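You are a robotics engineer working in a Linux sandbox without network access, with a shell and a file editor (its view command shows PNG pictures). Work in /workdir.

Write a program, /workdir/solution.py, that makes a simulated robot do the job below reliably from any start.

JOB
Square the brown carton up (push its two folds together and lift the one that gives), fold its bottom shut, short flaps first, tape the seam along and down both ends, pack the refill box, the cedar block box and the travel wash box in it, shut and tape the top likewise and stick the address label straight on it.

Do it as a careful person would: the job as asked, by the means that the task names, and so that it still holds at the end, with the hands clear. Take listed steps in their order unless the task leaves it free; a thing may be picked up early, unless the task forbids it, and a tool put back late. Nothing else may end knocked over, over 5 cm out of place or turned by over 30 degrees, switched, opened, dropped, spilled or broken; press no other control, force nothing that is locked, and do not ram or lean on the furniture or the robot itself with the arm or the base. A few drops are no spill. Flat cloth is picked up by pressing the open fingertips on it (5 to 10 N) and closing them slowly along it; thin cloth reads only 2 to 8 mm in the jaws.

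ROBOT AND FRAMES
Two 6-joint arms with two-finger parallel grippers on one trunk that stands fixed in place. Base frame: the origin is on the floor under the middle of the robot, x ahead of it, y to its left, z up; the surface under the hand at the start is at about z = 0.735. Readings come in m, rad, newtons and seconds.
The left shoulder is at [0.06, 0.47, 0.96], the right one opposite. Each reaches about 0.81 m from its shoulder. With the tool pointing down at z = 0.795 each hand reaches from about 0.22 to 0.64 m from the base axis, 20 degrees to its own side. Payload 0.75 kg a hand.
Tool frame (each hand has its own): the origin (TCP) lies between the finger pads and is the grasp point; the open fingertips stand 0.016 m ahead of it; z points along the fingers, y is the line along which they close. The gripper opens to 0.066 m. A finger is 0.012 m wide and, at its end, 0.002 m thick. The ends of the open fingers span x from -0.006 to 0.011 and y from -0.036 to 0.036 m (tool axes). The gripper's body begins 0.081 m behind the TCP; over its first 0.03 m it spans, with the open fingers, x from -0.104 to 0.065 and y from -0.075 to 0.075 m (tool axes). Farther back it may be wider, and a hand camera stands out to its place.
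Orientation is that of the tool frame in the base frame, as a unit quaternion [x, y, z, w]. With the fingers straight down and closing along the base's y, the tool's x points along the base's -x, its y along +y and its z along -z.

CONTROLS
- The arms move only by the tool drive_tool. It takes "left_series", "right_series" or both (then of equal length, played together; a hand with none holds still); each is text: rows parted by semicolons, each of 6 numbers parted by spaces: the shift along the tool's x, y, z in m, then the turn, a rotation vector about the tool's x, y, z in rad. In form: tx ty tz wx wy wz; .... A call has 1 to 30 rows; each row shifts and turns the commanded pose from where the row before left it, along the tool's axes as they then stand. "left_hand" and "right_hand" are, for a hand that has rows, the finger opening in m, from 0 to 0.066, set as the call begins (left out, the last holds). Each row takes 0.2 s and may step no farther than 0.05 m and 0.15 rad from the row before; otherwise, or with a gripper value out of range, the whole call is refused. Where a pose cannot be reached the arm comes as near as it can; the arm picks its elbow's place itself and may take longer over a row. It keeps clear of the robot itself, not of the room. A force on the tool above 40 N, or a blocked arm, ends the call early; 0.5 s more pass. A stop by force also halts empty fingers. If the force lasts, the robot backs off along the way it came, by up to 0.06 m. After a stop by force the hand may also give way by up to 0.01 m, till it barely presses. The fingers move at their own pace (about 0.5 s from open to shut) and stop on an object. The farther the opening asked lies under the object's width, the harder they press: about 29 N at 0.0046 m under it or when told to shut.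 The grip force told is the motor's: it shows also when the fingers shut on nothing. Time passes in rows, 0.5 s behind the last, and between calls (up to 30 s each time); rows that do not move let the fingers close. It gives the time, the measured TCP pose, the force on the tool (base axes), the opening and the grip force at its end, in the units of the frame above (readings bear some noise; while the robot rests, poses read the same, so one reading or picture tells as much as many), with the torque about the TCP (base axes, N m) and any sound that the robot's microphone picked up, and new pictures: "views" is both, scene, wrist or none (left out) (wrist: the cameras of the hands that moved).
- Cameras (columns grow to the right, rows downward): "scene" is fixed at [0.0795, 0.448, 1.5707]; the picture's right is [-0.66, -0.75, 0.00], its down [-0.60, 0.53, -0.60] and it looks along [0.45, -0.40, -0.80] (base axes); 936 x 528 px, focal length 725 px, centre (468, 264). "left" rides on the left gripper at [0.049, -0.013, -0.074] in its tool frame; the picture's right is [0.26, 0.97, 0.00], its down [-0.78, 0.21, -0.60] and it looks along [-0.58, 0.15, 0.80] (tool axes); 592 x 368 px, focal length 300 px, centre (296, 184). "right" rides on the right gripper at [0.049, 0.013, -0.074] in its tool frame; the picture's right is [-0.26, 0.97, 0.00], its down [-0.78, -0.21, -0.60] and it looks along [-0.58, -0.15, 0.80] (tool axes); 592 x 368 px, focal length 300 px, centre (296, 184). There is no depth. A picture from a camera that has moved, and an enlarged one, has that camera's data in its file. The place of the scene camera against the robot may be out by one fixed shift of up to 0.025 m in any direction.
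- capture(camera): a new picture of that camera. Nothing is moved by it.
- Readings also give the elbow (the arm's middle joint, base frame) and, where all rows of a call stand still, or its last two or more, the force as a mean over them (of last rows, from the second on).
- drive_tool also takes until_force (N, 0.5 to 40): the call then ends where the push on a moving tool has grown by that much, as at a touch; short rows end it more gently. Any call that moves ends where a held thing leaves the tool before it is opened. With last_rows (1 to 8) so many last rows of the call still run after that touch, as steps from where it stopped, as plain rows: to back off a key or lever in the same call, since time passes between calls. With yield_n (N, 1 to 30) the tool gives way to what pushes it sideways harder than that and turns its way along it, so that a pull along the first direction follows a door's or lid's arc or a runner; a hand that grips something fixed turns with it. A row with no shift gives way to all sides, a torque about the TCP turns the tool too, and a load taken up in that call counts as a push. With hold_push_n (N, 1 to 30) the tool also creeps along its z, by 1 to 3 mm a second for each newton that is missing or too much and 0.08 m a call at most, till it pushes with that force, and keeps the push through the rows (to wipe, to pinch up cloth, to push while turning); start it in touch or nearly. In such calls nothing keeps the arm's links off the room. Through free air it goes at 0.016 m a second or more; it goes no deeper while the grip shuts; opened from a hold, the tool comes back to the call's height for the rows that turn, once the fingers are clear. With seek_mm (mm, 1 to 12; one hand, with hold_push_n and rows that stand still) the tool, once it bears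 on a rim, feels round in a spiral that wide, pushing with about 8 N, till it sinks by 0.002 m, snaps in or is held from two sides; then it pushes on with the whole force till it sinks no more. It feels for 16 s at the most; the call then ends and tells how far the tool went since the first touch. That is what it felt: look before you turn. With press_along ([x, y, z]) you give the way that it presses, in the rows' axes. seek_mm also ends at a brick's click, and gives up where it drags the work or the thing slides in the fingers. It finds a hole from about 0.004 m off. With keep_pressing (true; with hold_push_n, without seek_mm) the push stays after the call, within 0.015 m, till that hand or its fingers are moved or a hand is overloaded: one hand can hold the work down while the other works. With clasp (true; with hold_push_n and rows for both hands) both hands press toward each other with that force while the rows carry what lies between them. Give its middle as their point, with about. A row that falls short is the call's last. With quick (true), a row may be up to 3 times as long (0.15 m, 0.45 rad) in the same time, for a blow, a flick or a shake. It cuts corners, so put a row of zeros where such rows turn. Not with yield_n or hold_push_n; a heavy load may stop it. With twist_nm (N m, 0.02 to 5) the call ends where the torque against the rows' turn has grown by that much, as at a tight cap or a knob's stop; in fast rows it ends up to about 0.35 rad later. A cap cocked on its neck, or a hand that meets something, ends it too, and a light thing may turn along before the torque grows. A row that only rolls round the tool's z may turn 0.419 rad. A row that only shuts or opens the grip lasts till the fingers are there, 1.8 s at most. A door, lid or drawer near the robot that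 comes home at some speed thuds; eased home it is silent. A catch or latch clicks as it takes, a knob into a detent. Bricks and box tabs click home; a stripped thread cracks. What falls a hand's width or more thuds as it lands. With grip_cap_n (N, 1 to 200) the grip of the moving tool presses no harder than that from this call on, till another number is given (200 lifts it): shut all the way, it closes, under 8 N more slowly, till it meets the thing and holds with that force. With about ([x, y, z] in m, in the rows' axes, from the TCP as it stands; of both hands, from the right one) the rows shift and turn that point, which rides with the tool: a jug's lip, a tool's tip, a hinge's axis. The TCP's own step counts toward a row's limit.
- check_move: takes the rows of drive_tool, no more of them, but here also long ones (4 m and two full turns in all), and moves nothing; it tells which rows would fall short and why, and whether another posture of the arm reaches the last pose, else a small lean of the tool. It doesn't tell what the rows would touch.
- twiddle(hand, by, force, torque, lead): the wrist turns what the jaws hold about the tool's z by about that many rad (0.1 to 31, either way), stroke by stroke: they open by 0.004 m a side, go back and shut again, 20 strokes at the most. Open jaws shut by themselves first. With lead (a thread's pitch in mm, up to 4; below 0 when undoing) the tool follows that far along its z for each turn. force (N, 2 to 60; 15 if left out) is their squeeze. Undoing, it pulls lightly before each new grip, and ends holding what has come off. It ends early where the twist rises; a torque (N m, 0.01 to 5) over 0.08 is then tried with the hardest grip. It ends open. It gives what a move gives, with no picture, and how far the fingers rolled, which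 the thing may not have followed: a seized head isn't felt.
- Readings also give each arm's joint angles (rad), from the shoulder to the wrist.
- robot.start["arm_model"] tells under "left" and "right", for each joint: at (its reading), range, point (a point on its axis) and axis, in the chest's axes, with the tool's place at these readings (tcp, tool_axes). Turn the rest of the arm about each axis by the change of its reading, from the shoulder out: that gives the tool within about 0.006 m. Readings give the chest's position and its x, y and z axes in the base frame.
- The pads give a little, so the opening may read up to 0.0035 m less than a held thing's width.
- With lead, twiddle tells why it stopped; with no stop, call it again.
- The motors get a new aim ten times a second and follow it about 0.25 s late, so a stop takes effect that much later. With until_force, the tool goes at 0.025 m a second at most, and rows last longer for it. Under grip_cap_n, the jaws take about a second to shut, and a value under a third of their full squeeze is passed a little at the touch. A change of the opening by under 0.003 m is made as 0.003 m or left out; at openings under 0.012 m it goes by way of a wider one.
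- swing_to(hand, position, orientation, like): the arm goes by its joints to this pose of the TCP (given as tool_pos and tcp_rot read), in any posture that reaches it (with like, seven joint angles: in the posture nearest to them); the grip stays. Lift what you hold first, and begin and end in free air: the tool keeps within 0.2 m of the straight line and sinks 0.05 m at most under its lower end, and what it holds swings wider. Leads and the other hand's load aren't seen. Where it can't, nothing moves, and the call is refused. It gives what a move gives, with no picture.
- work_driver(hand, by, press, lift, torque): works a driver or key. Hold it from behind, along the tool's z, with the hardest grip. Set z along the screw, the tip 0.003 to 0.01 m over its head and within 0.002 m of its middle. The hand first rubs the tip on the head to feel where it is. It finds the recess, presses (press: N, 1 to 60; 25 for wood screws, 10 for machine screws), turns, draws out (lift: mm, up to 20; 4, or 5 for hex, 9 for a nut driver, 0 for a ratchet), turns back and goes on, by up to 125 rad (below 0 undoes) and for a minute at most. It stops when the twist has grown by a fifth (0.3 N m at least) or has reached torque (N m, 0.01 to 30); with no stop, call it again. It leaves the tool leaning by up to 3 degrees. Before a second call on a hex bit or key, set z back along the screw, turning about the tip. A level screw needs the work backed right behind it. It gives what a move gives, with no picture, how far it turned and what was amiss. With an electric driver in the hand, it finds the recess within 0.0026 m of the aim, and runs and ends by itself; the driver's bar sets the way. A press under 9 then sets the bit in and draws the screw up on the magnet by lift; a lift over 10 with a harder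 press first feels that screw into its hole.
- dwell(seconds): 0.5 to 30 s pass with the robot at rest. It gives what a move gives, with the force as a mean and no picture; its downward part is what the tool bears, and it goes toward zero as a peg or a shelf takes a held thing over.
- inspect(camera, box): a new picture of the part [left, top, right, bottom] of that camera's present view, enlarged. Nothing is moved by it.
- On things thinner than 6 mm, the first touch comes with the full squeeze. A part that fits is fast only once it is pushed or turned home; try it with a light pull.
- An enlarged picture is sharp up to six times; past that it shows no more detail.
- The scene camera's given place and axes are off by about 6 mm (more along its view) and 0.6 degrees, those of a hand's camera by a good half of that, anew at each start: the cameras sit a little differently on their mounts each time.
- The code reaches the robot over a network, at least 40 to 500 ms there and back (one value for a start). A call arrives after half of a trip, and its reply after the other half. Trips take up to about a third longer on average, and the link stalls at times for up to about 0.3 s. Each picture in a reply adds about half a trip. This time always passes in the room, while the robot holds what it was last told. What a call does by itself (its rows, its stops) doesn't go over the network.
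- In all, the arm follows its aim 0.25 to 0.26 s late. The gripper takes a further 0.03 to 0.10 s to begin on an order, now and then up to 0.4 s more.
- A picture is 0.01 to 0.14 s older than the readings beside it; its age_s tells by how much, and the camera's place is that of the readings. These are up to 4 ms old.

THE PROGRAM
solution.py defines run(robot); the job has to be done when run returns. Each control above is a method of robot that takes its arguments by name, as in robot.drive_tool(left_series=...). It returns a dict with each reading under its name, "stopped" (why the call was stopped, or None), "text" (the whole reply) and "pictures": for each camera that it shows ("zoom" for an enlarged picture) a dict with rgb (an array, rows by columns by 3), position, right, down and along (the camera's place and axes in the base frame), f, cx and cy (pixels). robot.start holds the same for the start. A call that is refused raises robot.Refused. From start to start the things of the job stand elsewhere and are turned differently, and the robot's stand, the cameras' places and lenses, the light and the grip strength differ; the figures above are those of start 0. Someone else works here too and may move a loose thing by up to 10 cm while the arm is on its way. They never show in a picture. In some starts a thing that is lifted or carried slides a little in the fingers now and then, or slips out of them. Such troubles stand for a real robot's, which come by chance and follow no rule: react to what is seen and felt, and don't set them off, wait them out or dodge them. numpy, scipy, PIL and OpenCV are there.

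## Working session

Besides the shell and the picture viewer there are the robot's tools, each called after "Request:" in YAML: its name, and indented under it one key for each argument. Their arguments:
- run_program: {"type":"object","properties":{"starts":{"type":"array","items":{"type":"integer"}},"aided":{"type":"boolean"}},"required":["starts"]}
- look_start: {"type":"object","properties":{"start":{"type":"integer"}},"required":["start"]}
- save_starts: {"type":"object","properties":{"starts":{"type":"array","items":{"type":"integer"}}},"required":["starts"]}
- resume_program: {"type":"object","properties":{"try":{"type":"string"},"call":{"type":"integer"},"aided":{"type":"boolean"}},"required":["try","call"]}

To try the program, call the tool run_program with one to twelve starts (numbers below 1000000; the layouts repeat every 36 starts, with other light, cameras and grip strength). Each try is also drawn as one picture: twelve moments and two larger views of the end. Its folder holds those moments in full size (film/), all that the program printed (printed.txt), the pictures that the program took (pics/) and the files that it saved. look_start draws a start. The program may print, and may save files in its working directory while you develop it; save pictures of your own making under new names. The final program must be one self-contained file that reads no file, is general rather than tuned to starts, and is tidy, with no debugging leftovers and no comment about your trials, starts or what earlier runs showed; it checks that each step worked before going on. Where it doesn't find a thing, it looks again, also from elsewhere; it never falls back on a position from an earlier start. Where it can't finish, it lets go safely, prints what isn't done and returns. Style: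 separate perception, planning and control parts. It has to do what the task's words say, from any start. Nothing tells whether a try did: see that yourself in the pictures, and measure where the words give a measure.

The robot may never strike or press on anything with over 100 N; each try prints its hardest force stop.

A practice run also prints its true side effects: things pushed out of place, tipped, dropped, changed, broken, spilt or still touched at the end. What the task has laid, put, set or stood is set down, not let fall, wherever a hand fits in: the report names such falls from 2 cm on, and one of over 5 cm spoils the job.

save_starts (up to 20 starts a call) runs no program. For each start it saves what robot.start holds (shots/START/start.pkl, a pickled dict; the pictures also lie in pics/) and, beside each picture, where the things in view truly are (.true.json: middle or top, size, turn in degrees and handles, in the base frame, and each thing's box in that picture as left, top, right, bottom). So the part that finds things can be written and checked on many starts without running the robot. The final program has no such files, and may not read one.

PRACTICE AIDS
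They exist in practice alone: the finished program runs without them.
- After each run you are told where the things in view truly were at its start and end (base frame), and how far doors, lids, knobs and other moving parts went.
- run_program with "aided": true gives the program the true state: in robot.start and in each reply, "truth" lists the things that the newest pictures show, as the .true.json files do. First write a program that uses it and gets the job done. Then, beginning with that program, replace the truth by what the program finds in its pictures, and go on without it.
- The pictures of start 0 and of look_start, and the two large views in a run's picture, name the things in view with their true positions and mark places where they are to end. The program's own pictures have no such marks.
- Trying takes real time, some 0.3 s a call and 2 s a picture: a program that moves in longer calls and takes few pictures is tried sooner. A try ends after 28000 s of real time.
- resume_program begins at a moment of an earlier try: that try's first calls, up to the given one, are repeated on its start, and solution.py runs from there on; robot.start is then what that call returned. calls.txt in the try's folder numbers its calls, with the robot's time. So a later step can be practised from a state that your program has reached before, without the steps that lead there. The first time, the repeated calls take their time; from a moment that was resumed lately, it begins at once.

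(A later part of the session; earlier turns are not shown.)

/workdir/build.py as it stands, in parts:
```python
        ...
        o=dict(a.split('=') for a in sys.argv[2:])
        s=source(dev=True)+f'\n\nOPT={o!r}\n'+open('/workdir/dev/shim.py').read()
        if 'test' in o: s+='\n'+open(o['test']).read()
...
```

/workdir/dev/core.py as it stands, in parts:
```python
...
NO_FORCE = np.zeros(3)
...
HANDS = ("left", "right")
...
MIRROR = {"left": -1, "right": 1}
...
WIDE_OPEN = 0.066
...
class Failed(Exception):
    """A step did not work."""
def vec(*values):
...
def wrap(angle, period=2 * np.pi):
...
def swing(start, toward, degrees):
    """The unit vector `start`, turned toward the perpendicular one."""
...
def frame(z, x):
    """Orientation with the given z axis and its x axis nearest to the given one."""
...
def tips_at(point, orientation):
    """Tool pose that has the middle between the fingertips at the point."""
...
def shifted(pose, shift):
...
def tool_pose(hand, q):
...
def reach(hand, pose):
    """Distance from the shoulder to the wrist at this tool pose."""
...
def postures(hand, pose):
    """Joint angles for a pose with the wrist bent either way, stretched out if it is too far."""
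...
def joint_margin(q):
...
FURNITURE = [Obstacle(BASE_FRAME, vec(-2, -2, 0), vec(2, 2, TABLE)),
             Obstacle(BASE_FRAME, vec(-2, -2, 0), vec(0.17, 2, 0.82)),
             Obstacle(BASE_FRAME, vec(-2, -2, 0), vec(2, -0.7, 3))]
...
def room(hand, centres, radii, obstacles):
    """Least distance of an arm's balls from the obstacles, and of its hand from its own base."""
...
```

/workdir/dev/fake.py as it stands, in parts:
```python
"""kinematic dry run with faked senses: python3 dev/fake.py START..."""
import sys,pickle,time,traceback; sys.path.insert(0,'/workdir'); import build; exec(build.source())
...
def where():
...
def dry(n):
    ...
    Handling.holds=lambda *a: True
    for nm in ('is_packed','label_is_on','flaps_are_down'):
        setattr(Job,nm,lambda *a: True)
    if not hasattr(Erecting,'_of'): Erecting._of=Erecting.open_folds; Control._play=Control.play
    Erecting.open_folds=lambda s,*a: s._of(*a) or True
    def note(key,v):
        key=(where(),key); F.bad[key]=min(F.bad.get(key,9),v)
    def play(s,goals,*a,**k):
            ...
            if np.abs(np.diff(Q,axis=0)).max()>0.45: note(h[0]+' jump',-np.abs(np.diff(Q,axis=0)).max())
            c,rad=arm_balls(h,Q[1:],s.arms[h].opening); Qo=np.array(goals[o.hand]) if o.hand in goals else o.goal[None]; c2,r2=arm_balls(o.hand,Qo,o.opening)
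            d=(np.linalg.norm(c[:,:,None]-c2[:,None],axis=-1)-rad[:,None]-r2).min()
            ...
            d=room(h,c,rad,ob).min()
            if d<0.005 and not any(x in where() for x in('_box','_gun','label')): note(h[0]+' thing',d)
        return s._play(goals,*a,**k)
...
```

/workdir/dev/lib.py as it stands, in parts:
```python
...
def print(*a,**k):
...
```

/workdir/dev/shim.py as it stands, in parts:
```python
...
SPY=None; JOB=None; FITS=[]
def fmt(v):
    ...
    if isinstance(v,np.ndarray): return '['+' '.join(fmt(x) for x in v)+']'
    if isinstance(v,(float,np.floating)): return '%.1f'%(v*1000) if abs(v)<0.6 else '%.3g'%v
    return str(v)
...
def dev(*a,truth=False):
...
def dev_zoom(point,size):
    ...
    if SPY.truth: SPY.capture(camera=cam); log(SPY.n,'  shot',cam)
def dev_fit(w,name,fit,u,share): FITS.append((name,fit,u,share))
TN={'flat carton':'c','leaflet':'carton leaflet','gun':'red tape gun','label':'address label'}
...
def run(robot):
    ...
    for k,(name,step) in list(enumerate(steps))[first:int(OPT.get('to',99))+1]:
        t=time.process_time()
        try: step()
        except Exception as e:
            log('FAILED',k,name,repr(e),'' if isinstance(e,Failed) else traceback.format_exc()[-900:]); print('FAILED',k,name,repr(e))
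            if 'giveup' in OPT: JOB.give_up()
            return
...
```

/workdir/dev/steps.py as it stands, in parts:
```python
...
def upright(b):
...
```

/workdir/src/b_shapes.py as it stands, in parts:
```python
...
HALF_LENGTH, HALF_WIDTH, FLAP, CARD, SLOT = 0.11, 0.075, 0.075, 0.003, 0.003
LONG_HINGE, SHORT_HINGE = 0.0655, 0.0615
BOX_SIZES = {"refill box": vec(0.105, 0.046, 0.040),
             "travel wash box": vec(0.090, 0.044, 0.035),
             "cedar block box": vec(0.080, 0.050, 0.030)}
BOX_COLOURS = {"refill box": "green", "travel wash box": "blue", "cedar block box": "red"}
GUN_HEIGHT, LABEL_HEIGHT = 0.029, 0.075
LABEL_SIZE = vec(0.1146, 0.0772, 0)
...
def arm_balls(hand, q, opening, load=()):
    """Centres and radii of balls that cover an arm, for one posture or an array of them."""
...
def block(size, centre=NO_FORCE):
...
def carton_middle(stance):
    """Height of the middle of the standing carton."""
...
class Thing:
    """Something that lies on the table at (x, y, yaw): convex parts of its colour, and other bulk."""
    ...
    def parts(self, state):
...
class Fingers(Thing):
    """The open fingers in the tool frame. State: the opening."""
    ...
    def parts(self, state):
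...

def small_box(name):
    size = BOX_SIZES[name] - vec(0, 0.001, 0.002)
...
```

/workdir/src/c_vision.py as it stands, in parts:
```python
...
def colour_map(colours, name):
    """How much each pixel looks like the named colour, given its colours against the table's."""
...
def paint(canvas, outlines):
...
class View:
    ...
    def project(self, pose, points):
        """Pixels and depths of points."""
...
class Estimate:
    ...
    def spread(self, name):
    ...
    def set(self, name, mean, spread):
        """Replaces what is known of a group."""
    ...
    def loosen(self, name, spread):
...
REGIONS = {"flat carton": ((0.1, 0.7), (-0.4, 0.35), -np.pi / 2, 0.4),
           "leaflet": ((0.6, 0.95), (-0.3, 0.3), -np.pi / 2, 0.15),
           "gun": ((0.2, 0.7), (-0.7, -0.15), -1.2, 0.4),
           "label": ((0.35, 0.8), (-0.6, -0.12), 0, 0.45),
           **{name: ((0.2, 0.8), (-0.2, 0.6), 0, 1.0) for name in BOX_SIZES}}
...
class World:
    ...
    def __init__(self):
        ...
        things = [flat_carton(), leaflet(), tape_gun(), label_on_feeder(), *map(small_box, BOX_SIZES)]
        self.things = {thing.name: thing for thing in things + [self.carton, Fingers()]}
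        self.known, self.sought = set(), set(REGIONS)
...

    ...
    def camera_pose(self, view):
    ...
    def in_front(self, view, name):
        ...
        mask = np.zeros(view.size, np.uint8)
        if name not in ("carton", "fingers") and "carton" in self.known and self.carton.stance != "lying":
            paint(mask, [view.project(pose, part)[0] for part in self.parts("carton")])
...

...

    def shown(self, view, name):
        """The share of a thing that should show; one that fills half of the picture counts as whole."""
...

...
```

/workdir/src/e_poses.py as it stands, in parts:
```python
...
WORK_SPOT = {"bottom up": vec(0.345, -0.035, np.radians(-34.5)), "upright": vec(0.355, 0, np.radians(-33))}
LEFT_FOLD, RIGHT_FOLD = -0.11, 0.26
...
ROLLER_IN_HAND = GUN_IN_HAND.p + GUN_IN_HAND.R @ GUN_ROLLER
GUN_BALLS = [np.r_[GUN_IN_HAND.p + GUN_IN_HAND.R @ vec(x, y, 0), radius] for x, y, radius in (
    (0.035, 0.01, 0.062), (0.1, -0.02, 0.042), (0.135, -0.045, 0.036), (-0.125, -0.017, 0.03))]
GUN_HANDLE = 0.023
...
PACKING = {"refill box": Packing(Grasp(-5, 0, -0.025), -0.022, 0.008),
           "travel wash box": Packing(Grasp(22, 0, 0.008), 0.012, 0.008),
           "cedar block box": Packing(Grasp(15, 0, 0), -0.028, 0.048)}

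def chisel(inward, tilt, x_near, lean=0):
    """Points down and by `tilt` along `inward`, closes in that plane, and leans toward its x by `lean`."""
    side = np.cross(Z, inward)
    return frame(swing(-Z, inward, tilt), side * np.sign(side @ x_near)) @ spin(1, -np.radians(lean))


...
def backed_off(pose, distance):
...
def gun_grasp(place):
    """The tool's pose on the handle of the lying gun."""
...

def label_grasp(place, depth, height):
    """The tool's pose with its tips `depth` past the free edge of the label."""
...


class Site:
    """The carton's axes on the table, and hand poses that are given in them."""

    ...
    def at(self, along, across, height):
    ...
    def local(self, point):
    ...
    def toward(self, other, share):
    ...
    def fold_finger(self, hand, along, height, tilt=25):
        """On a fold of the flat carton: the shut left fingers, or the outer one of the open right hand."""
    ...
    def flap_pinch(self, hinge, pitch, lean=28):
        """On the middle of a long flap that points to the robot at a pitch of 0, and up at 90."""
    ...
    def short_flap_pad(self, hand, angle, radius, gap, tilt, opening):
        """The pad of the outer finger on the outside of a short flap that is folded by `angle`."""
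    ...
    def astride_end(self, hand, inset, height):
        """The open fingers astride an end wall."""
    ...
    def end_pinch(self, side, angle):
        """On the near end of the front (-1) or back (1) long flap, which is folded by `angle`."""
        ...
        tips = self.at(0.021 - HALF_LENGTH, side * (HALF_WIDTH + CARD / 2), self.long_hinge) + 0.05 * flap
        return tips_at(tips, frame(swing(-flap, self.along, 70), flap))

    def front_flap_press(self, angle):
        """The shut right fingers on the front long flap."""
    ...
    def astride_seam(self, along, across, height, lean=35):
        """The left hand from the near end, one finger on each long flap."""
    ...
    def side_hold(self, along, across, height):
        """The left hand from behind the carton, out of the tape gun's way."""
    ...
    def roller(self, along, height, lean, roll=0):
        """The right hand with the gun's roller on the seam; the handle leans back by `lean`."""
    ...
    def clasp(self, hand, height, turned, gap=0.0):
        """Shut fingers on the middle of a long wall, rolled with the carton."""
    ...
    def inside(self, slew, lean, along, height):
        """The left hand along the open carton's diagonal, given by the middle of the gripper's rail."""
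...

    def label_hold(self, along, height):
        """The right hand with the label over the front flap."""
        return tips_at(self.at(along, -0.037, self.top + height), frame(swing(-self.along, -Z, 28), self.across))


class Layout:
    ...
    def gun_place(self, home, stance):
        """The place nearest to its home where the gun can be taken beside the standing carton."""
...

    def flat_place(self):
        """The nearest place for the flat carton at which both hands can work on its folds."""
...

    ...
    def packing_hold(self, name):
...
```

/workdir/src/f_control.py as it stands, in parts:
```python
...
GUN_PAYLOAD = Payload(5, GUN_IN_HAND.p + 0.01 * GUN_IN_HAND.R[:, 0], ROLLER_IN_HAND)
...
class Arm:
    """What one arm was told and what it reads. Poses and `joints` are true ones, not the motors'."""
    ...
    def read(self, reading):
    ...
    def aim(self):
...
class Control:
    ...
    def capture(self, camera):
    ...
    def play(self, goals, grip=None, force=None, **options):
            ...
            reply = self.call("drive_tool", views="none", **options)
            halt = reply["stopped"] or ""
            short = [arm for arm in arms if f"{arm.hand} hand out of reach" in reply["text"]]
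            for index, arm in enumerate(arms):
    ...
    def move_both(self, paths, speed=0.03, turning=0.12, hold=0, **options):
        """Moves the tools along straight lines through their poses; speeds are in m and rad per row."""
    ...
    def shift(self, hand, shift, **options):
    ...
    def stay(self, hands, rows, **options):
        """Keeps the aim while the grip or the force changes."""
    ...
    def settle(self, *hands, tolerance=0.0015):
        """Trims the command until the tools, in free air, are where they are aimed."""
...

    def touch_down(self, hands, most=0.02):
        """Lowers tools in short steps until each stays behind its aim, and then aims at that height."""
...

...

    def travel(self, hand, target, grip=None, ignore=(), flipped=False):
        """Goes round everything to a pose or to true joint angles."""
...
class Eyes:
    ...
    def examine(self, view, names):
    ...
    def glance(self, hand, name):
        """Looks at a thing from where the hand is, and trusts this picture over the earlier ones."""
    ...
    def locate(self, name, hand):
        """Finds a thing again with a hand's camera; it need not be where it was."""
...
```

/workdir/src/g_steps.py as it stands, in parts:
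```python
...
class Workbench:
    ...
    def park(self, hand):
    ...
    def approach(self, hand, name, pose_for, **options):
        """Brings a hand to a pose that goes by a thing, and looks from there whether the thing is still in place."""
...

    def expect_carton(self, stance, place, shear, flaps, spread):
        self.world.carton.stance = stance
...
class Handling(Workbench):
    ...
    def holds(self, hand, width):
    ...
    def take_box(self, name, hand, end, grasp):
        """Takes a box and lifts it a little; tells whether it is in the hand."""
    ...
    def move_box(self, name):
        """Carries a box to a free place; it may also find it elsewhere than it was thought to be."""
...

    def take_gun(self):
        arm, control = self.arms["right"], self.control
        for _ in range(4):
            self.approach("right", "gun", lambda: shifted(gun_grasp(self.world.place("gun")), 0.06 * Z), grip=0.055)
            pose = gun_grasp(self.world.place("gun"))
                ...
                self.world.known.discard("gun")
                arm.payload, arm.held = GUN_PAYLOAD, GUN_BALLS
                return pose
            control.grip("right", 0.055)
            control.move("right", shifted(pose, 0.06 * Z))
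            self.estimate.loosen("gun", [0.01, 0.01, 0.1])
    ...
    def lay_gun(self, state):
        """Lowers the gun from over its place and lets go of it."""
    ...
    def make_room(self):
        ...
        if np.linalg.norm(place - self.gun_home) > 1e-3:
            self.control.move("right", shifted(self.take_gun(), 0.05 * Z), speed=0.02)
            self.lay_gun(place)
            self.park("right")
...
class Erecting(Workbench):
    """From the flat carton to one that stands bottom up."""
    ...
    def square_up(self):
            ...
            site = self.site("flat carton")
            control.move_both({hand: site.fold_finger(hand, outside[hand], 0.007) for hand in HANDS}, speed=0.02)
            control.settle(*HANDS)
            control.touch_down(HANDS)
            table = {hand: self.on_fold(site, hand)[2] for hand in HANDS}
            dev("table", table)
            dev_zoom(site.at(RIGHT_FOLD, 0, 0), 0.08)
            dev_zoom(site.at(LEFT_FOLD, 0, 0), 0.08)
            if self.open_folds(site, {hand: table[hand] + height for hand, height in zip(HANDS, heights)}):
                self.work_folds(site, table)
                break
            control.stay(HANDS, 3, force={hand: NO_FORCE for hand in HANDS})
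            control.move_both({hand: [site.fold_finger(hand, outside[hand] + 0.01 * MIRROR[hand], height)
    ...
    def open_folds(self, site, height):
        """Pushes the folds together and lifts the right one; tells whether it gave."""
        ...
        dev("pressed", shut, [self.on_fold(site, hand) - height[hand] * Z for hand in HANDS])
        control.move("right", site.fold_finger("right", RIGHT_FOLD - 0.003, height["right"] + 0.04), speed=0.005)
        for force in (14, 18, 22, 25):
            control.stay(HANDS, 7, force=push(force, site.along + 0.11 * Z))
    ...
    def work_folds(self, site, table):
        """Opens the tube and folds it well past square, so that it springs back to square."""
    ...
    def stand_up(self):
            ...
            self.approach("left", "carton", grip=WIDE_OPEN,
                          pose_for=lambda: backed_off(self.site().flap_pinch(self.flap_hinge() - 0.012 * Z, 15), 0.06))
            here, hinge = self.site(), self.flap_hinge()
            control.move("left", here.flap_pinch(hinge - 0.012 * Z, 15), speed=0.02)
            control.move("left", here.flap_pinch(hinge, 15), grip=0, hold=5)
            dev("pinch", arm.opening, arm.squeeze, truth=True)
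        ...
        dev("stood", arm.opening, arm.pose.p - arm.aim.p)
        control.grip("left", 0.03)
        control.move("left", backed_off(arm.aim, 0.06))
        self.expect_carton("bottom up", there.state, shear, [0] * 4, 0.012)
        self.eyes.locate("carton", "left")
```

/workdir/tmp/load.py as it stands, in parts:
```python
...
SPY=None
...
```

```bash
cd /workdir && python3 - <<'E'
p='src/f_control.py'; s=open(p).read()
a=s.index('    def touch_down('); b=s.index('    def travel(')
s=s[:a]+'''    def touch_down(self, hands, most=0.026):
        """Goes on lowering tools in short steps until each stays behind, and then aims at that height."""
        def lag(hand):
            return self.arms[hand].pose.p[2] - self.arms[hand].aim.p[2]

        least = {hand: lag(hand) for hand in hands}
        for _ in range(int(most / 0.002)):
            dev("  lag", [(lag(hand), self.arms[hand].felt[2]) for hand in hands])
            least = {hand: min(least[hand], lag(hand)) for hand in hands}
            free = [hand for hand in hands if lag(hand) < least[hand] + 0.0035]
            if not free:
                self.move_both({hand: shifted(self.arms[hand].aim, lag(hand) * Z) for hand in hands})
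                return
            self.move_both({hand: shifted(self.arms[hand].aim, -0.002 * Z) for hand in free})
        raise Failed("the hand found nothing to touch")

'''+s[b:]
s=s.replace('''            halt = reply["stopped"] or ""
''','''            dev_motion(arms, reply)
            halt = reply["stopped"] or ""
''')
open(p,'w').write(s)

p='dev/shim.py'; s=open(p).read()
s=s.replace("def dev_fit(","""MOT=[]
def dev_motion(arms,r):
    for a in arms: MOT.append((SPY.n,a.hand,a.goal.copy(),a.way.copy(),a.trim.copy(),a.force.copy(),a.motors.copy(),a.payload.weight,a.felt.copy(),bool(r['stopped'])))
def dev_fit(""")
s=s.replace("""        t=time.process_time()
        try: step()
""","""        t=time.process_time()
        try:
            try: step()
            finally: _log and pickle.dump(MOT,open('motion.pkl','wb'))
""")
s=s.replace("return '%.1f'%(v*1000) if abs(v)<0.6 else '%.3g'%v","return '%.1f'%(v*1000) if abs(v)<0.45 else '%.3g'%v")
open(p,'w').write(s)

p='src/b_shapes.py'; s=open(p).read()
s=s.replace('''def small_box(name):''','''def label_on_carton():
    return Thing("stuck label", "white", [block(LABEL_SIZE, (2 * carton_middle("upright") + 0.001) * Z)])


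def small_box(name):''')
open(p,'w').write(s)
p='src/c_vision.py'; s=open(p).read()
s=s.replace("things + [self.carton, Fingers()]","things + [self.carton, label_on_carton(), Fingers()]")
s=s.replace('''if name not in ("carton", "fingers") and "carton" in self.known''','''if name in REGIONS and "carton" in self.known''')
s=s.replace('''    def shown(self, view, name):''','''    def seen_inside(self, view, name):
        """How large a patch of a box's colour shows in the open carton, as a share of the box's top."""
        pose = self.camera_pose(view)
        pixels, depth = view.project(pose, np.vstack(self.parts("carton")[4:8]))
        patch = paint(np.zeros(view.size, np.uint8), [pixels]) & (colour_map(view.colours, BOX_COLOURS[name]) > 0.5)
        return patch.sum() * ((depth.max() + 0.1) / view.focal) ** 2 / BOX_SIZES[name][:2].prod()

    def shown(self, view, name):''')
open(p,'w').write(s)

p='src/e_poses.py'; s=open(p).read()
a=s.index('def label_grasp('); b=s.index('class Site:')
s=s[:a]+'''def label_grasp(place, hold, depth, height):
    """The tool's pose with its tips `depth` past the free edge of the label and `height` over it."""
    forward, side = place.R[:, 0], place.R[:, 1]
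    tips = place.p + (depth - LABEL_SIZE[0] / 2) * forward + (LABEL_HEIGHT + height) * Z
    return tips_at(tips, frame(swing(forward, -Z, hold.pitch), -hold.side * side))


'''+s[b:]
s=s.replace('''

def chisel(''','''# How the label is taken: the tool's pitch, which of its sides is up, and the wrist's posture.
LabelHold = namedtuple("LabelHold", "pitch side flipped")
LABEL_DEPTH = 0.019


def chisel(''',1)
s=s.replace("frame(swing(-flap, self.along, 70), flap)","frame(swing(-flap, self.along, 67), flap)")
s=s.replace('''    def label_hold(self, along, height):
        """The right hand with the label over the front flap."""
        return tips_at(self.at(along, -0.037, self.top + height), frame(swing(-self.along, -Z, 28), self.across))
''','''    def label_hold(self, hold, along, height):
        """The right hand with the label over the front flap; it is centred at an `along` of zero."""
        tips = self.at(along + LABEL_SIZE[0] / 2 - LABEL_DEPTH, LABEL_ACROSS, self.top + height)
        return tips_at(tips, frame(swing(-self.along, -Z, 28), hold.side * self.across))
''')
s=s.replace("LABEL_DEPTH = 0.019\n","LABEL_DEPTH, LABEL_ACROSS = 0.019, -0.035\n")
s=s.replace('''    def flat_place(self):''','''    def label_hold(self):
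        """The flattest way of taking the label that leaves the hand room and lets it reach the carton."""
        obstacles, place = self.planner.obstacles(["label"]), self.world.place("label")
        site = Site(self.world.estimate["carton"], "upright")

        def merit(hold):
            poses = [label_grasp(place, hold, *stop) for stop in ((-0.015, 0.01), (LABEL_DEPTH, 0), (0, 0.08))]
            joints = np.array([postures("right", pose)[hold.flipped] for pose in poses])
            sticking = postures("right", site.label_hold(hold, 0, 0.01))[0]
            free = min(room("right", *arm_balls("right", joints, 0.02), obstacles).min(), 0.012)
            margin = min(joint_margin(joints), joint_margin(sticking), np.abs(joints[:, 4]).min(), 0.2)
            return 100 * free + 10 * margin - 0.01 * hold.pitch - 0.1 * hold.flipped + 0.02 * hold.side

        return max((LabelHold(*hold) for hold in itertools.product(range(16, 37, 4), (1, -1), (0, 1))), key=merit)

    def flat_place(self):''')
open(p,'w').write(s)

p='src/g_steps.py'; s=open(p).read()
s=s.replace('''            dev_zoom(site.at(RIGHT_FOLD, 0, 0), 0.08)
            dev_zoom(site.at(LEFT_FOLD, 0, 0), 0.08)
''','')
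s=s.replace('''            control.move_both({hand: site.fold_finger(hand, outside[hand], 0.007) for hand in HANDS}, speed=0.02)
            control.settle(*HANDS)
''','''            control.move_both({hand: site.fold_finger(hand, outside[hand], 0.009) for hand in HANDS}, speed=0.02)
''')
s=s.replace('''            if self.open_folds(site, {hand: table[hand] + height for hand, height in zip(HANDS, heights)}):
                self.work_folds(site, table)
                break
''','''            if self.open_folds(site, {hand: table[hand] + height for hand, height in zip(HANDS, heights)}):
                self.work_folds(site, table)
                break
''')
s=s.replace('''        control.move("right", site.fold_finger("right", RIGHT_FOLD - 0.003, height["right"] + 0.04), speed=0.005)
''','''        if shut < RIGHT_FOLD - LEFT_FOLD - 0.015:
            return False
        control.move("right", site.fold_finger("right", RIGHT_FOLD - 0.003, height["right"] + 0.04), speed=0.005)
''')
s=s.replace('''                          pose_for=lambda: backed_off(self.site().flap_pinch(self.flap_hinge() - 0.012 * Z, 15), 0.06))
            here, hinge = self.site(), self.flap_hinge()
            control.move("left", here.flap_pinch(hinge - 0.012 * Z, 15), speed=0.02)
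''','''                          pose_for=lambda: backed_off(self.site().flap_pinch(self.flap_hinge() + 0.04 * Z, 15), 0.07))
            here, hinge = self.site(), self.flap_hinge()
            control.move("left", [backed_off(here.flap_pinch(hinge - 0.01 * Z, 15), back) for back in (0.055, 0)], speed=0.02)
''')
s=s.replace('''        control.grip("left", 0.03)
        control.move("left", backed_off(arm.aim, 0.06))
        self.expect_carton("bottom up", there.state, shear, [0] * 4, 0.012)
''','''        control.grip("left", 0.04)
        control.move("left", backed_off(arm.aim, 0.08))
        self.expect_carton("bottom up", there.state, shear, [0] * 4, 0.012)
''')
s=s.replace('''    def take_gun(self):
        arm, control = self.arms["right"], self.control
''','''    def take_gun(self):
        """Takes the gun by its handle and lifts it a little."""
        arm, control = self.arms["right"], self.control
''')
s=s.replace('''                arm.payload, arm.held = GUN_PAYLOAD, GUN_BALLS
                return pose
''','''                arm.payload, arm.held = GUN_PAYLOAD, GUN_BALLS
                control.move("right", shifted(pose, 0.05 * Z), speed=0.02)
                return
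''')
s=s.replace('''            self.control.move("right", shifted(self.take_gun(), 0.05 * Z), speed=0.02)
''','''            self.take_gun()
''')
s=s.replace('''    def expect_carton(self, stance''','''    def expect_flaps(self, long, short, spread=0.08):
        """Takes up how the upper flaps now stand, and that the work may have nudged the carton."""
        state, known = self.estimate["carton"], self.estimate.spread("carton")
        self.estimate.set("carton", np.r_[state[:4], np.radians([long[0], short, long[1], short])],
                          np.r_[0.006, 0.006, 0.03, max(known[3], 0.04), [spread if angle else 0.01 for angle in (long[0], short, long[1], short)]])

    def expect_carton(self, stance''')
s=s.rstrip()+'''


class Folding(Workbench):
    """Shuts the four flaps that are uppermost."""

    def centre_carton(self):
        """Draws the standing carton back to the work spot by its back flap, if it has got away from there."""
        control, arm = self.control, self.arms["left"]

        def pinch(site):
            shear = self.estimate["carton"][3]
            return site.flap_pinch(site.at(HALF_WIDTH * np.cos(shear), HALF_WIDTH + CARD / 2, site.long_hinge), 90, 15)

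        for _ in range(4):
            there = Site(WORK_SPOT[self.world.carton.stance], self.world.carton.stance)
            if np.linalg.norm(vec(1, 1, 0.15) * (there.state - self.site().state)) < 0.012:
                return
            self.approach("left", "carton", lambda: backed_off(pinch(self.site()), 0.07), grip=0.05)
            here = self.site()
            control.move("left", pinch(here), speed=0.02)
            control.grip("left", 0)
            control.move("left", [shifted(pinch(here.toward(there, share)), lift * Z)
                                  for share, lift in ((0, 0.003), (0.5, 0.003), (1, 0.003), (1, 0))], speed=0.008, turning=0.05)
            control.settle("left")
            dev("centre", there.state - here.state, arm.opening, arm.pose.p - arm.aim.p)
            control.grip("left", 0.04)
            control.move("left", backed_off(arm.aim, 0.08))
            self.estimate.set("carton", np.r_[there.state, self.estimate["carton"][3:]],
                              np.r_[0.01, 0.01, 0.08, 0.04, self.estimate.spread("carton")[4:]])
            self.eyes.locate("carton", "left")
        raise Failed("the carton could not be brought back to the work spot")

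    def fold_short_flaps(self):
        """Folds both short flaps in at once, so that the carton is not pushed away."""
        control, opening = self.control, 0.04
        self.centre_carton()
        for hand in HANDS:
            self.approach(hand, "carton", lambda: self.site().short_flap_pad(hand, 0, 0.12, 0.015, 0, opening), grip=opening)
        site = self.site()
        control.move_both({hand: site.short_flap_pad(hand, 0, 0.052, 0.015, 0, opening) for hand in HANDS}, speed=0.02)
        control.settle(*HANDS)
        for angles in ((0, 10, 20), (30, 40, 50), (60, 70, 80, 90), (100, 110), (122,)):
            force = np.interp(angles[-1], [0, 60], [2, 5])
            control.move_both({hand: [site.short_flap_pad(hand, angle, np.interp(angle, [70, 110], [0.052, 0.043]), 0.002,
                                                          np.interp(angle, [10, 100], [0, 48]), opening) for angle in angles]
                               for hand in HANDS}, speed=0.01,
                              force={hand: force * swing(-MIRROR[hand] * site.along, -Z, angles[-1]) for hand in HANDS})
            dev("short", angles[-1], [arm.pose.p - arm.aim.p for arm in self.arms.values()], truth=angles[-1] in (50, 122))
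        control.move_both({hand: [site.short_flap_pad(hand, angle, 0.045, 0.008, 48, opening) for angle in (100, 80, 60)]
                           + [site.short_flap_pad(hand, 0, 0.09, 0.02, 30, opening)] for hand in HANDS},
                          speed=0.015, force={hand: NO_FORCE for hand in HANDS})
        self.expect_flaps((0, 0), 60)
        self.crease_short_flaps()

    def crease_short_flaps(self):
        """Squeezes each short flap against its wall, after which it stays level."""
        control = self.control
        control.move_both({hand: self.site().astride_end(hand, 0, 0.1) for hand in HANDS},
                          grip={hand: WIDE_OPEN for hand in HANDS}, hold=1)
        for hand in HANDS:
            self.eyes.glance(hand, "carton")
        site = self.site()
        control.move_both({hand: site.astride_end(hand, 0.007, 0.05) for hand in HANDS})
        control.settle(*HANDS)
        control.move_both({hand: site.astride_end(hand, 0.007, -0.035) for hand in HANDS}, speed=0.012)
        dev("astride", [arm.pose.p - arm.aim.p for arm in self.arms.values()], truth=True)
        for rows in (5, 8):
            control.stay(HANDS, rows, grip={hand: 0.016 for hand in HANDS})
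        dev("squeeze", [(arm.opening, arm.squeeze) for arm in self.arms.values()], truth=True)
        control.stay(HANDS, 3, grip={hand: WIDE_OPEN for hand in HANDS})
        control.move_both({hand: site.astride_end(hand, 0.007, 0.11) for hand in HANDS}, speed=0.02)
        self.expect_flaps((0, 0), 91, 0.03)
        dev("creased", truth=True)
        self.park("right")
        self.eyes.locate("carton", "left")

    def crease_long_flap(self, side):
        """Bends a long flap by its near end, after which it stays about half shut."""
        control, arm = self.control, self.arms["left"]
        most = 74 if self.world.carton.stance == "bottom up" else 63
        for _ in range(3):
            self.approach("left", "carton", lambda: backed_off(self.site().end_pinch(side, 0), 0.06), grip=0.04)
            site = self.site()
            control.move("left", site.end_pinch(side, 0), speed=0.02)
            control.grip("left", 0)
            dev("end pinch", side, arm.opening, arm.pose.p - arm.aim.p)
            if self.holds("left", CARD):
                break
            control.grip("left", 0.04)
            control.move("left", backed_off(arm.aim, 0.06))
            self.estimate.loosen("carton", [0.01, 0.01, 0.05, 0.05, 0, 0, 0, 0])
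            self.eyes.locate("carton", "left")
        else:
            raise Failed("a long flap could not be taken")
        control.move("left", [site.end_pinch(side, angle) for angle in np.linspace(10, most, 7)], turning=0.08, hold=6)
        dev("crease", arm.opening, arm.pose.p - arm.aim.p, truth=True)
        control.move("left", [site.end_pinch(side, angle) for angle in np.linspace(most, most - 30, 4)], turning=0.08)
        control.grip("left", 0.025, 3)
        control.move("left", backed_off(arm.aim, 0.06))
        self.expect_flaps((most - 33, (most - 33) * (side > 0)), 91)
        dev("rest", truth=True)

    def fold_long_flaps(self):
        """Shuts the long flaps with both hands, and leaves the left one pressing on them."""
        control, left = self.control, self.arms["left"]
        self.centre_carton()
        for side in (-1, 1):
            self.crease_long_flap(side)
        self.approach("left", "carton", lambda: self.site().astride_seam(-0.025, 0.016, 0.1), grip=WIDE_OPEN)
        self.approach("right", "carton", lambda: shifted(self.site().front_flap_press(10), 0.05 * Z), grip=0)
        site = self.site()
        control.move_both({"left": site.astride_seam(-0.025, 0.016, 0.067), "right": site.front_flap_press(15)})
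        for stops, angles, presses in ((((0.016, 0.057), (0.016, 0.045)), (42, 55), (2, 3)),
                                       (((0.013, 0.032), (0.01, 0.017)), (70, 80), (6, 7)),
                                       (((0.005, 0.004),), (86,), (10, 8))):
            control.move_both({"left": [site.astride_seam(-0.025, *stop) for stop in stops],
                               "right": [site.front_flap_press(angle) for angle in angles]},
                              speed=0.01, force={hand: -press * Z for hand, press in zip(HANDS, presses)})
            dev("capture", [site.local(arm.tips) - site.top * Z for arm in self.arms.values()], truth=True)
        control.move_both({"left": site.astride_seam(-0.025, 0.003, 0.004), "right": shifted(site.front_flap_press(86), 0.02 * Z)},
                          speed=0.01, force={"left": -16 * Z, "right": NO_FORCE})
        control.shift("right", 0.1 * Z - 0.04 * site.across)
        dev("held", site.local(left.tips) - site.top * Z, truth=True)
        if site.local(left.tips)[2] > site.top + 0.012:
            raise Failed("the long flaps do not go down")
        self.expect_flaps((89, 89), 91, 0.02)
        self.eyes.locate("carton", "right")


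class Taping(Handling):
    """Runs the tape gun up the far end, along the seam and down the near end."""

    def roller_place(self, site):
        pose = self.arms["right"].pose
        return site.local(pose.p + pose.R @ ROLLER_IN_HAND) - site.top * Z

    def roll_to(self, site, along, height, lean, roll=0, **options):
        """Tells whether more tape was heard to come off the roll."""
        heard = self.control.sounds.count("rip")
        self.control.move("right", site.roller(along, height, lean, roll), **{"speed": 0.008, "turning": 0.06, **options})
        dev("  roll", along, height, lean, self.roller_place(site), self.control.sounds.count("rip"), gun_truth(site))
        if not self.holds("right", GUN_HANDLE):
            raise Failed("the tape gun slipped out of the hand")
        return self.control.sounds.count("rip") > heard

    def hold_flaps(self, site, across, force):
        self.control.move("left", site.side_hold(0.02, across, 0.02))
        self.control.settle("left")
        self.control.move("left", site.side_hold(0.02, across, 0.004), speed=0.01)
        self.control.stay(["left"], 3, force={"left": -force * Z})

    def let_go_of_flaps(self):
        self.control.stay(["left"], 2, force={"left": NO_FORCE})
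        self.control.shift("left", 0.025 * Z, speed=0.015)

    def tape_far_end(self, site):
        """Starts the tape on the far wall and rolls up over the edge; gives the roller's height there."""
        self.control.travel("right", site.roller(0.16, 0.05, 20))
        self.control.settle("right")
        self.roll_to(site, 0.15, -0.045, 32, speed=0.02)
        self.roll_to(site, 0.12, -0.045, 32, force=-4 * site.along)
        for along in np.arange(0.115, 0.08, -0.005):
            if self.roll_to(site, along, -0.045, 32):
                break
        along -= 0.006
        self.roll_to(site, along, -0.045, 32)
        wall = self.roller_place(site)[0]
        for height in np.r_[-0.025, -0.005, 0.005:0.055:0.005]:
            self.roll_to(site, along, height, 32)
            if self.roller_place(site)[0] < wall - 0.01:
                return height
        raise Failed("the tape gun did not get over the carton's edge")

    def tape_seam(self, site, edge):
        """Rolls along the seam until the roller drops off the near edge; gives where that is."""
        along = self.roller_place(site)[0] + 0.005
        self.roll_to(site, along, edge, 25, force=NO_FORCE)
        height = edge - 0.042
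        self.roll_to(site, along, height, 25, 3, speed=0.005)
        self.roll_to(site, 0.065, height, 18, 3, force=-2 * site.along)
        self.roll_to(site, 0.045, height, 10, 3)
        self.let_go_of_flaps()
        self.control.move("left", [site.astride_seam(-0.055, 0.02, 0.04), site.side_hold(-0.04, 0.08, 0.04)])
        self.hold_flaps(site, 0.058, 15)
        for along, relief, lean in ((0.02, 0, 0), (-0.005, 0.003, -10), (-0.03, 0.005, -20), (-0.055, 0.007, -30), (-0.075, 0.007, -33)):
            self.roll_to(site, along, height + relief, lean, 3)
        top = self.roller_place(site)[2]
        for along in np.arange(-0.083, -0.16, -0.008):
            self.roll_to(site, along, height + 0.007, -33, 3)
            if self.roller_place(site)[2] < top - 0.008:
                return along, height + 0.004
        raise Failed("the tape gun did not get to the end of the seam")

    def tape_near_end(self, site, edge, height):
        """Rolls down the near wall and tips the gun until its blade cuts the tape."""
        self.roll_to(site, edge - 0.003, height, -48, 5, force=NO_FORCE)
        self.let_go_of_flaps()
        self.hold_flaps(site, 0, 22)
        for along in edge + np.arange(0.027, 0.07, 0.007):
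            if self.roll_to(site, along, height, -55, 7):
                break
        along += 0.004
        for drop in (0, 0.015, 0.03, 0.045):
            self.roll_to(site, along, height - drop, -58, 7)
        cuts = self.control.sounds.count("snap")
        for along, lean in ((along, -50), (along, -42), (along, -35), (-0.13, -32), (-0.16, -30), (-0.19, -25)):
            if self.control.sounds.count("snap") == cuts:
                self.roll_to(site, along, height - 0.045, lean, 5, speed=0.012)
        self.control.move("right", [site.roller(-0.16, height - 0.04, -35), site.roller(-0.17, 0.05, -10),
                                    site.roller(-0.02, 0.14, 0)], speed=0.02)

    def tape(self):
        control, stance = self.control, self.world.carton.stance
        self.take_gun()
        control.shift("right", 0.2 * Z - 0.04 * Y)
        site = self.site()
        control.sounds.clear()
        self.tape_near_end(site, *self.tape_seam(site, self.tape_far_end(site)))
        dev("tape", control.sounds.count("rip"), control.sounds.count("snap"), truth=True)
        self.let_go_of_flaps()
        control.shift("left", 0.08 * Z + 0.05 * site.across)
        place = self.layout.gun_place(self.gun_home, stance)
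        control.travel("right", shifted(gun_grasp(self.world.things["gun"].pose(place)), 0.22 * Z - 0.03 * Y))
        self.lay_gun(place)
        self.park("right")
        self.expect_flaps((89, 89), 91, 0.15)
        self.eyes.locate("carton", "left")
        dev_zoom(site.at(0, 0, 0.15), 0.2)
        if "snap" not in control.sounds or np.degrees(self.estimate["carton"][4::2]).min() < 75:
            raise Failed("the tape does not hold the flaps")


class Turning(Workbench):
    def turn_over(self):
        """Clasps the carton between the hands and rolls it upright."""
        control, low = self.control, 0.12
        high = 2 * LONG_HINGE + FLAP + CARD - low
        self.approach("left", "carton", lambda: self.site().clasp("left", low + 0.15, 0, 0.05), grip=0)
        self.approach("right", "carton", lambda: self.site().clasp("right", low + 0.2, 0, 0.03), grip=0, flipped=True)
        here, there = self.site(), Site(WORK_SPOT["upright"], "upright")

        def move(stops, force, **options):
            control.move_both({hand: [here.toward(there, share).clasp(hand, *stop) for share, *stop in stops] for hand in HANDS},
                              force={hand: force * MIRROR[hand] * here.across for hand in HANDS}, **options)

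        def gap():
            return np.linalg.norm(self.arms["left"].tips - self.arms["right"].tips)

        move([(0, low, 0, 0.018)], 0)
        control.settle(*HANDS)
        move([(0, low, 0, 0)], 0, speed=0.008)
        move([(0, low, 0, 0)], 12, hold=4)
        dev("clasp", gap(), [here.local(arm.tips) for arm in self.arms.values()], truth=True)
        move([(0, 0.2, 0, 0)], 12, speed=0.02)
        for angles in np.linspace(0, 183, 19)[1:].reshape(3, 6):
            move([(angle / 183, 0.2, angle, 0) for angle in angles], 12)
            dev("turn", gap(), truth=True)
        move([(1, high + 0.02, 183, 0)], 12, speed=0.02)
        move([(1, high - 0.014, 183, 0)], 6, speed=0.008)
        dev("down", gap(), truth=True)
        move([(1, high - 0.012, 183, 0.005)], 0, hold=2)
        move([(1, high + 0.03, 183, 0.018), (1, 0.3, 183, 0.03)], 0)
        self.expect_carton("upright", there.state, 90, [0] * 4, 0.012)
        self.park("right")
        self.eyes.locate("carton", "left")


class Filling(Handling, Folding):
    def pack(self):
        self.centre_carton()
        for name in PACKING:
            for _ in range(6):
                hold = self.layout.packing_hold(name)
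                if hold is None:
                    self.move_box(name)
                elif self.take_box(name, "left", *hold) and self.put_in(name):
                    break
            else:
                raise Failed(f"the {name} could not be packed")

    def put_in(self, name):
        """Lowers the held box into the carton, with the hand along its diagonal, and checks that it is there."""
        control, arm, site = self.control, self.arms["left"], self.site()
        grasp, rail, floor = PACKING[name]
        lean, along = max(grasp.lean, 12), max(rail, -0.02)

        def tips_over(height, lean=grasp.lean, along=rail):
            return site.inside(31, lean, along, floor + height + 0.107 * np.cos(np.radians(lean)))

        control.travel("left", site.inside(40, 12, -0.02, 0.385))
        control.move("left", site.inside(40, 12, -0.02, 0.24))
        control.settle("left")
        control.move("left", site.inside(40, 12, -0.02, 0.197), speed=0.01)
        dev("rail", site.local(arm.pose.p) - site.local(arm.aim.p), arm.felt[2], arm.opening)
        control.move("left", site.inside(31, lean, along, 0.197), turning=0.06)
        control.move("left", tips_over(0.04, lean, along), speed=0.01)
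        dev("in", site.local(arm.pose.p) - site.local(arm.aim.p), arm.felt[2])
        control.move("left", tips_over(0.03), speed=0.01, turning=0.06)
        control.move("left", tips_over(0.012), speed=0.005)
        dev("floor", site.local(arm.pose.p) - site.local(arm.aim.p), arm.felt[2], arm.opening, truth=True)
        control.grip("left", BOX_SIZES[name][1] + 0.012, 3)
        arm.held = ()
        control.move("left", [tips_over(0.05), site.inside(31, lean, along, 0.2), site.inside(31, lean, along, 0.36)],
                     speed=0.015, hold=1)
        self.expect_flaps((0, 0), 0)
        view = control.capture("left")
        self.eyes.examine(view, ["carton"])
        dev("packed", name, self.world.seen_inside(view, name), box_truth(name, site))
        self.eyes.locate("carton", "left")
        return self.is_packed(view, name)

    def is_packed(self, view, name):
        return True


class Labelling(Workbench):
    def take_label(self, hold):
        """Pinches the label's free edge and peels it off the feeder."""
        control, arm = self.control, self.arms["right"]
        slope = np.tan(np.radians(hold.pitch))

        def pose(depth, height):
            return label_grasp(self.world.place("label"), hold, depth, height)

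        for _ in range(4):
            self.approach("right", "label", lambda: pose(-0.02, 0.06), grip=0.03, flipped=hold.flipped)
            control.move("right", pose(-0.015, 0.02 * slope), speed=0.015)
            control.settle("right")
            control.move("right", pose(LABEL_DEPTH, -0.003 * slope), speed=0.008)
            control.settle("right")
            dev_zoom(arm.tips, 0.08)
            control.move("right", pose(LABEL_DEPTH, 0.018 * slope), grip=0, speed=0.002, hold=4)
            dev("label", hold, arm.opening, arm.squeeze)
            dev_zoom(arm.tips, 0.08)
            control.move("right", [pose(0.002, 0.005 + 0.018 * slope), pose(-0.008, 0.025)], speed=0.004)
            control.move("right", [pose(-0.008, 0.06), pose(0, 0.15)], speed=0.008)
            dev("peeled", arm.opening, arm.squeeze)
            dev_zoom(arm.tips, 0.15)
            if self.has_label():
                return
            control.grip("right", 0.03)
            self.estimate.loosen("label", [0.005, 0.005, 0.05])
            self.eyes.locate("label", "right")
        raise Failed("the label could not be taken")

    def has_label(self):
        return self.arms["right"].squeeze > 22

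    def dab(self, site, along):
        pose = site.astride_seam(along, LABEL_ACROSS, 0.002, 28)
        self.control.move("left", [shifted(pose, 0.02 * Z), pose], speed=0.01)
        self.control.stay(["left"], 3, force={"left": -8 * Z})

    def lift_finger(self):
        self.control.stay(["left"], 1, force={"left": NO_FORCE})
        self.control.shift("left", 0.02 * Z)

    def stick_label(self):
        control = self.control
        self.eyes.locate("carton", "right")
        hold = self.layout.label_hold()
        self.take_label(hold)
        self.approach("left", "carton", lambda: self.site().astride_seam(-0.11, LABEL_ACROSS, 0.07, 28), grip=0)
        site = self.site()
        self.arms["right"].held = [vec(0, 0, 0.04, 0.05), vec(0, 0, 0.08, 0.06)]
        control.travel("right", site.label_hold(hold, 0, 0.15))
        self.arms["right"].held = ()
        control.move("right", site.label_hold(hold, -0.022, 0.09))
        control.settle("right")
        dev_zoom(site.at(0, 0, 0.15), 0.15)
        control.move("right", [site.label_hold(hold, *stop) for stop in
                               ((-0.022, 0.07), (-0.01, 0.05), (-0.004, 0.035), (0, 0.02), (0, 0.013))], speed=0.005)
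        self.dab(site, -0.04)
        dev_zoom(site.at(0, 0, 0.15), 0.15)
        control.grip("right", 0.01, 3)
        control.move("right", site.label_hold(hold, 0.03, 0.016), speed=0.005)
        control.move("right", site.label_hold(hold, 0.05, 0.08))
        self.park("right")
        for along in (0, 0.04):
            self.lift_finger()
            self.dab(site, along)
        self.lift_finger()
        control.shift("left", 0.07 * Z - 0.03 * site.along)
        self.estimate.set("stuck label", np.r_[site.at(0, LABEL_ACROSS, 0)[:2], site.state[2]], [0.015, 0.015, 0.15])
        self.world.known.add("stuck label")
        self.eyes.locate("stuck label", "left")
        dev("stuck", site.local(self.world.place("stuck label").p), self.estimate["stuck label"][2] - site.state[2], box_truth("address label", site))
'''
open(p,'w').write(s)

open('src/z_job.py','w').write('''

class Job(Survey, Erecting, Taping, Turning, Filling, Labelling):
    def steps(self):
        return [("find the things", self.survey),
                ("make room for the carton", self.make_room),
                ("square the carton up", self.square_up),
                ("stand the carton bottom up", self.stand_up),
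                ("fold the bottom's short flaps", self.fold_short_flaps),
                ("fold the bottom's long flaps", self.fold_long_flaps),
                ("tape the bottom", self.tape),
                ("turn the carton upright", self.turn_over),
                ("pack the three boxes", self.pack),
                ("fold the top's short flaps", self.fold_short_flaps),
                ("fold the top's long flaps", self.fold_long_flaps),
                ("tape the top", self.tape),
                ("stick the label on", self.stick_label),
                ("take the hands clear", self.clear_hands)]

    def clear_hands(self):
        for hand in HANDS:
            self.park(hand)


def run(robot):
    job = Job(robot)
    for name, step in job.steps():
        step()
''')
p='dev/shim.py'; s=open(p).read()
s=s.replace("def dev_fit(","""def box_truth(name,site):
    if not SPY.truth: return ''
    SPY.capture(camera='scene'); t=SPY.truth.get(name)
    if t is None or t['at']<SPY.n-1: return 'unseen'
    return [site.local(vec(*t['centre'])),'yaw',int(np.degrees(wrap(np.radians(t['yaw'])-site.state[2],np.pi))),'tilt',t['tilt']]
def gun_truth(site): return ''
def dev_fit(""")
open(p,'w').write(s)
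p='dev/fake.py'; s=open(p).read()
s=s.replace("for nm in ('is_packed','label_is_on','flaps_are_down'):","World.seen_inside=lambda *a: 1\n    if not hasattr(Taping,'_rp'):\n        Taping._rp=Taping.roller_place\n        def rp(s,site):\n            r=s._rp(site); return r+vec(0.02*(r[2]<0.028 and r[0]>0.09),0,0.02*(-0.113<r[0]<0))\n        Taping.roller_place=rp\n    for nm in ('is_packed','has_label'):")
s=s.replace("c,rad=arm_balls(h,Q[1:],s.arms[h].opening);","c,rad=arm_balls(h,Q[1:],s.arms[h].opening,s.arms[h].held);")
s=s.replace("not any(x in where() for x in('_box','_gun','label'))","not any(x in where() for x in('_box','_gun','take_label','dab'))")
s=s.replace("    Erecting.open_folds=lambda s,*a: s._of(*a) or True","    Erecting.open_folds=lambda s,*a: s._of(*a) or True\n    Control.command_for=None; Arm.command_for=lambda s,g,w,f: tool_pose(s.hand,g)")
open(p,'w').write(s)
E
python3 dev/fake.py 26 0 3
```

```text
26 calls 441 t 724 cpu 8 fold_short_flaps arms 0.008; tape/tape_far_end/travel r reach -0.604; tape/tape_far_end/roll_to r reach -0.597; tape/tape_seam l joint -0.018; tape/tape_seam l jump -6.012; tape/tape_seam/roll_to arms 0.013; tape/tape_near_end r reach -0.606; tape/tape_near_end arms -0.002; tape/travel r reach -0.604; tape/locate/visit/travel l reach -0.602; tape/locate/visit l reach -0.602; turn_over/approach/travel l reach -0.600; turn_over r platform -0.005
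0 calls 461 t 750 cpu 8 fold_short_flaps arms 0.008; tape/tape_far_end/travel r reach -0.604; tape/tape_far_end/roll_to r reach -0.597; tape/tape_seam l joint -0.018; tape/tape_seam l jump -6.012; tape/tape_seam/roll_to arms 0.013; tape/tape_near_end r reach -0.606; tape/tape_near_end arms -0.002; tape/travel r reach -0.604; tape/travel arms 0.019; tape/locate/visit/travel l reach -0.598; tape/locate/visit l reach -0.598; turn_over r platform -0.005
3 calls 439 t 712 cpu 6 fold_short_flaps arms 0.008; tape/tape_far_end/travel r reach -0.604; tape/tape_far_end/roll_to r reach -0.597; tape/tape_seam l joint -0.018; tape/tape_seam l jump -6.012; tape/tape_seam/roll_to arms 0.013; tape/tape_near_end r reach -0.606; tape/tape_near_end arms -0.002; tape/travel r reach -0.604; tape/locate/visit/travel l reach -0.599; tape/locate/visit l reach -0.599; turn_over/approach/travel l reach -0.597; turn_over r platform -0.005
```

```bash
cd /workdir && cat > tmp/dbg.py <<'E'
exec(open('/workdir/tmp/load.py').read())
for st in WORK_SPOT:
    s=Site(WORK_SPOT[st],st); print(st)
    L=postures('left',s.side_hold(0.02,0,0.004))[0]; c2,r2=arm_balls('left',L,0.066)
    for a in ((0.16,0.05,20,0),(0.13,0.08,10,0),(0.15,0.03,20,0),(0.145,0.04,15,0),(0.15,-0.045,32,0),(0.14,-0.045,32,0),(0.08,0.03,25,0),(0.08,0,25,3),(-0.11,0,-33,3),(-0.08,-0.01,-58,7),(-0.08,-0.055,-58,7),(-0.08,-0.055,-35,5),(-0.16,-0.055,-30,5),(-0.19,-0.055,-25,5),(-0.16,-0.05,-35,0),(-0.17,0.05,-10,0),(-0.16,0.04,-30,8),(-0.12,0.1,-20,8),(-0.02,0.14,0,0),(-0.06,0.14,-10,10)):
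        P=s.roller(*a); q=postures('right',P)[0]; c,r=arm_balls('right',q,0.022,GUN_BALLS)
        print(a,'reach %.3f jm %.2f q4 %.2f across %.3f arms %.3f plat %.3f'%(reach('right',P),joint_margin(q),q[4],s.local(P.p)[1],(np.linalg.norm(c[:,None]-c2,axis=-1)-r[:,None]-r2).min(),room('right',c,r,FURNITURE[1:2])))
E
python3 tmp/dbg.py
```

```text
bottom up
(0.16, 0.05, 20, 0) reach 0.604 jm 0.32 q4 1.58 across 0.011 arms 0.054 plat 0.177
(0.13, 0.08, 10, 0) reach 0.599 jm 0.47 q4 1.51 across 0.011 arms 0.031 plat 0.197
(0.15, 0.03, 20, 0) reach 0.588 jm 0.65 q4 1.42 across 0.011 arms 0.046 plat 0.193
(0.145, 0.04, 15, 0) reach 0.585 jm 0.69 q4 1.39 across 0.011 arms 0.040 plat 0.200
(0.15, -0.045, 32, 0) reach 0.569 jm 0.58 q4 1.33 across 0.011 arms 0.072 plat 0.182
(0.14, -0.045, 32, 0) reach 0.563 jm 0.61 q4 1.31 across 0.011 arms 0.063 plat 0.186
(0.08, 0.03, 25, 0) reach 0.560 jm 0.83 q4 1.29 across 0.011 arms -0.014 plat 0.207
(0.08, 0, 25, 3) reach 0.526 jm 0.91 q4 1.13 across 0.001 arms -0.011 plat 0.214
(-0.11, 0, -33, 3) reach 0.548 jm 0.83 q4 1.27 across 0.001 arms 0.030 plat 0.122
(-0.08, -0.01, -58, 7) reach 0.528 jm 0.69 q4 1.35 across -0.013 arms 0.022 plat 0.126
(-0.08, -0.055, -58, 7) reach 0.515 jm 0.65 q4 1.31 across -0.013 arms 0.034 plat 0.096
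(-0.08, -0.055, -35, 5) reach 0.497 jm 0.91 q4 1.08 across -0.006 arms 0.004 plat 0.098
(-0.16, -0.055, -30, 5) reach 0.532 jm 0.80 q4 1.18 across -0.006 arms 0.060 plat 0.053
(-0.19, -0.055, -25, 5) reach 0.539 jm 0.79 q4 1.17 across -0.006 arms 0.078 plat 0.044
(-0.16, -0.05, -35, 0) reach 0.573 jm 0.60 q4 1.38 across 0.011 arms 0.066 plat 0.058
(-0.17, 0.05, -10, 0) reach 0.586 jm 0.68 q4 1.39 across 0.011 arms 0.059 plat 0.150
(-0.16, 0.04, -30, 8) reach 0.563 jm 0.83 q4 1.32 across -0.017 arms 0.076 plat 0.142
(-0.12, 0.1, -20, 8) reach 0.570 jm 0.85 q4 1.31 across -0.017 arms 0.054 plat 0.209
(-0.02, 0.14, 0, 0) reach 0.613 jm 0.19 q4 1.67 across 0.011 arms -0.002 plat 0.198
(-0.06, 0.14, -10, 10) reach 0.564 jm 0.91 q4 1.22 across -0.023 arms 0.028 plat 0.226
upright
(0.16, 0.05, 20, 0) reach 0.592 jm 0.54 q4 1.35 across 0.011 arms 0.054 plat 0.178
(0.13, 0.08, 10, 0) reach 0.580 jm 0.73 q4 1.25 across 0.011 arms 0.031 plat 0.198
(0.15, 0.03, 20, 0) reach 0.578 jm 0.60 q4 1.25 across 0.011 arms 0.046 plat 0.185
(0.145, 0.04, 15, 0) reach 0.572 jm 0.68 q4 1.20 across 0.011 arms 0.040 plat 0.193
(0.15, -0.045, 32, 0) reach 0.574 jm 0.42 q4 1.23 across 0.011 arms 0.072 plat 0.163
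(0.14, -0.045, 32, 0) reach 0.568 jm 0.45 q4 1.20 across 0.011 arms 0.063 plat 0.167
(0.08, 0.03, 25, 0) reach 0.551 jm 0.72 q4 1.13 across 0.011 arms -0.014 plat 0.197
(0.08, 0, 25, 3) reach 0.521 jm 0.78 q4 0.99 across 0.001 arms -0.011 plat 0.203
(-0.11, 0, -33, 3) reach 0.539 jm 0.72 q4 1.13 across 0.001 arms 0.030 plat 0.076
(-0.08, -0.01, -58, 7) reach 0.532 jm 0.54 q4 1.26 across -0.013 arms 0.022 plat 0.090
(-0.08, -0.055, -58, 7) reach 0.525 jm 0.48 q4 1.24 across -0.013 arms 0.034 plat 0.060
(-0.08, -0.055, -35, 5) reach 0.495 jm 0.76 q4 0.96 across -0.006 arms 0.004 plat 0.083
(-0.16, -0.055, -30, 5) reach 0.529 jm 0.66 q4 1.05 across -0.006 arms 0.060 plat 0.016
(-0.19, -0.055, -25, 5) reach 0.534 jm 0.66 q4 1.03 across -0.006 arms 0.078 plat -0.008
(-0.16, -0.05, -35, 0) reach 0.571 jm 0.48 q4 1.26 across 0.011 arms 0.066 plat 0.017
(-0.17, 0.05, -10, 0) reach 0.567 jm 0.78 q4 1.16 across 0.011 arms 0.059 plat 0.083
(-0.16, 0.04, -30, 8) reach 0.547 jm 0.76 q4 1.16 across -0.017 arms 0.076 plat 0.077
(-0.12, 0.1, -20, 8) reach 0.545 jm 0.94 q4 1.09 across -0.017 arms 0.054 plat 0.146
(-0.02, 0.14, 0, 0) reach 0.585 jm 0.69 q4 1.30 across 0.011 arms -0.002 plat 0.209
(-0.06, 0.14, -10, 10) reach 0.533 jm 1.11 q4 0.97 across -0.023 arms 0.028 plat 0.207
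```

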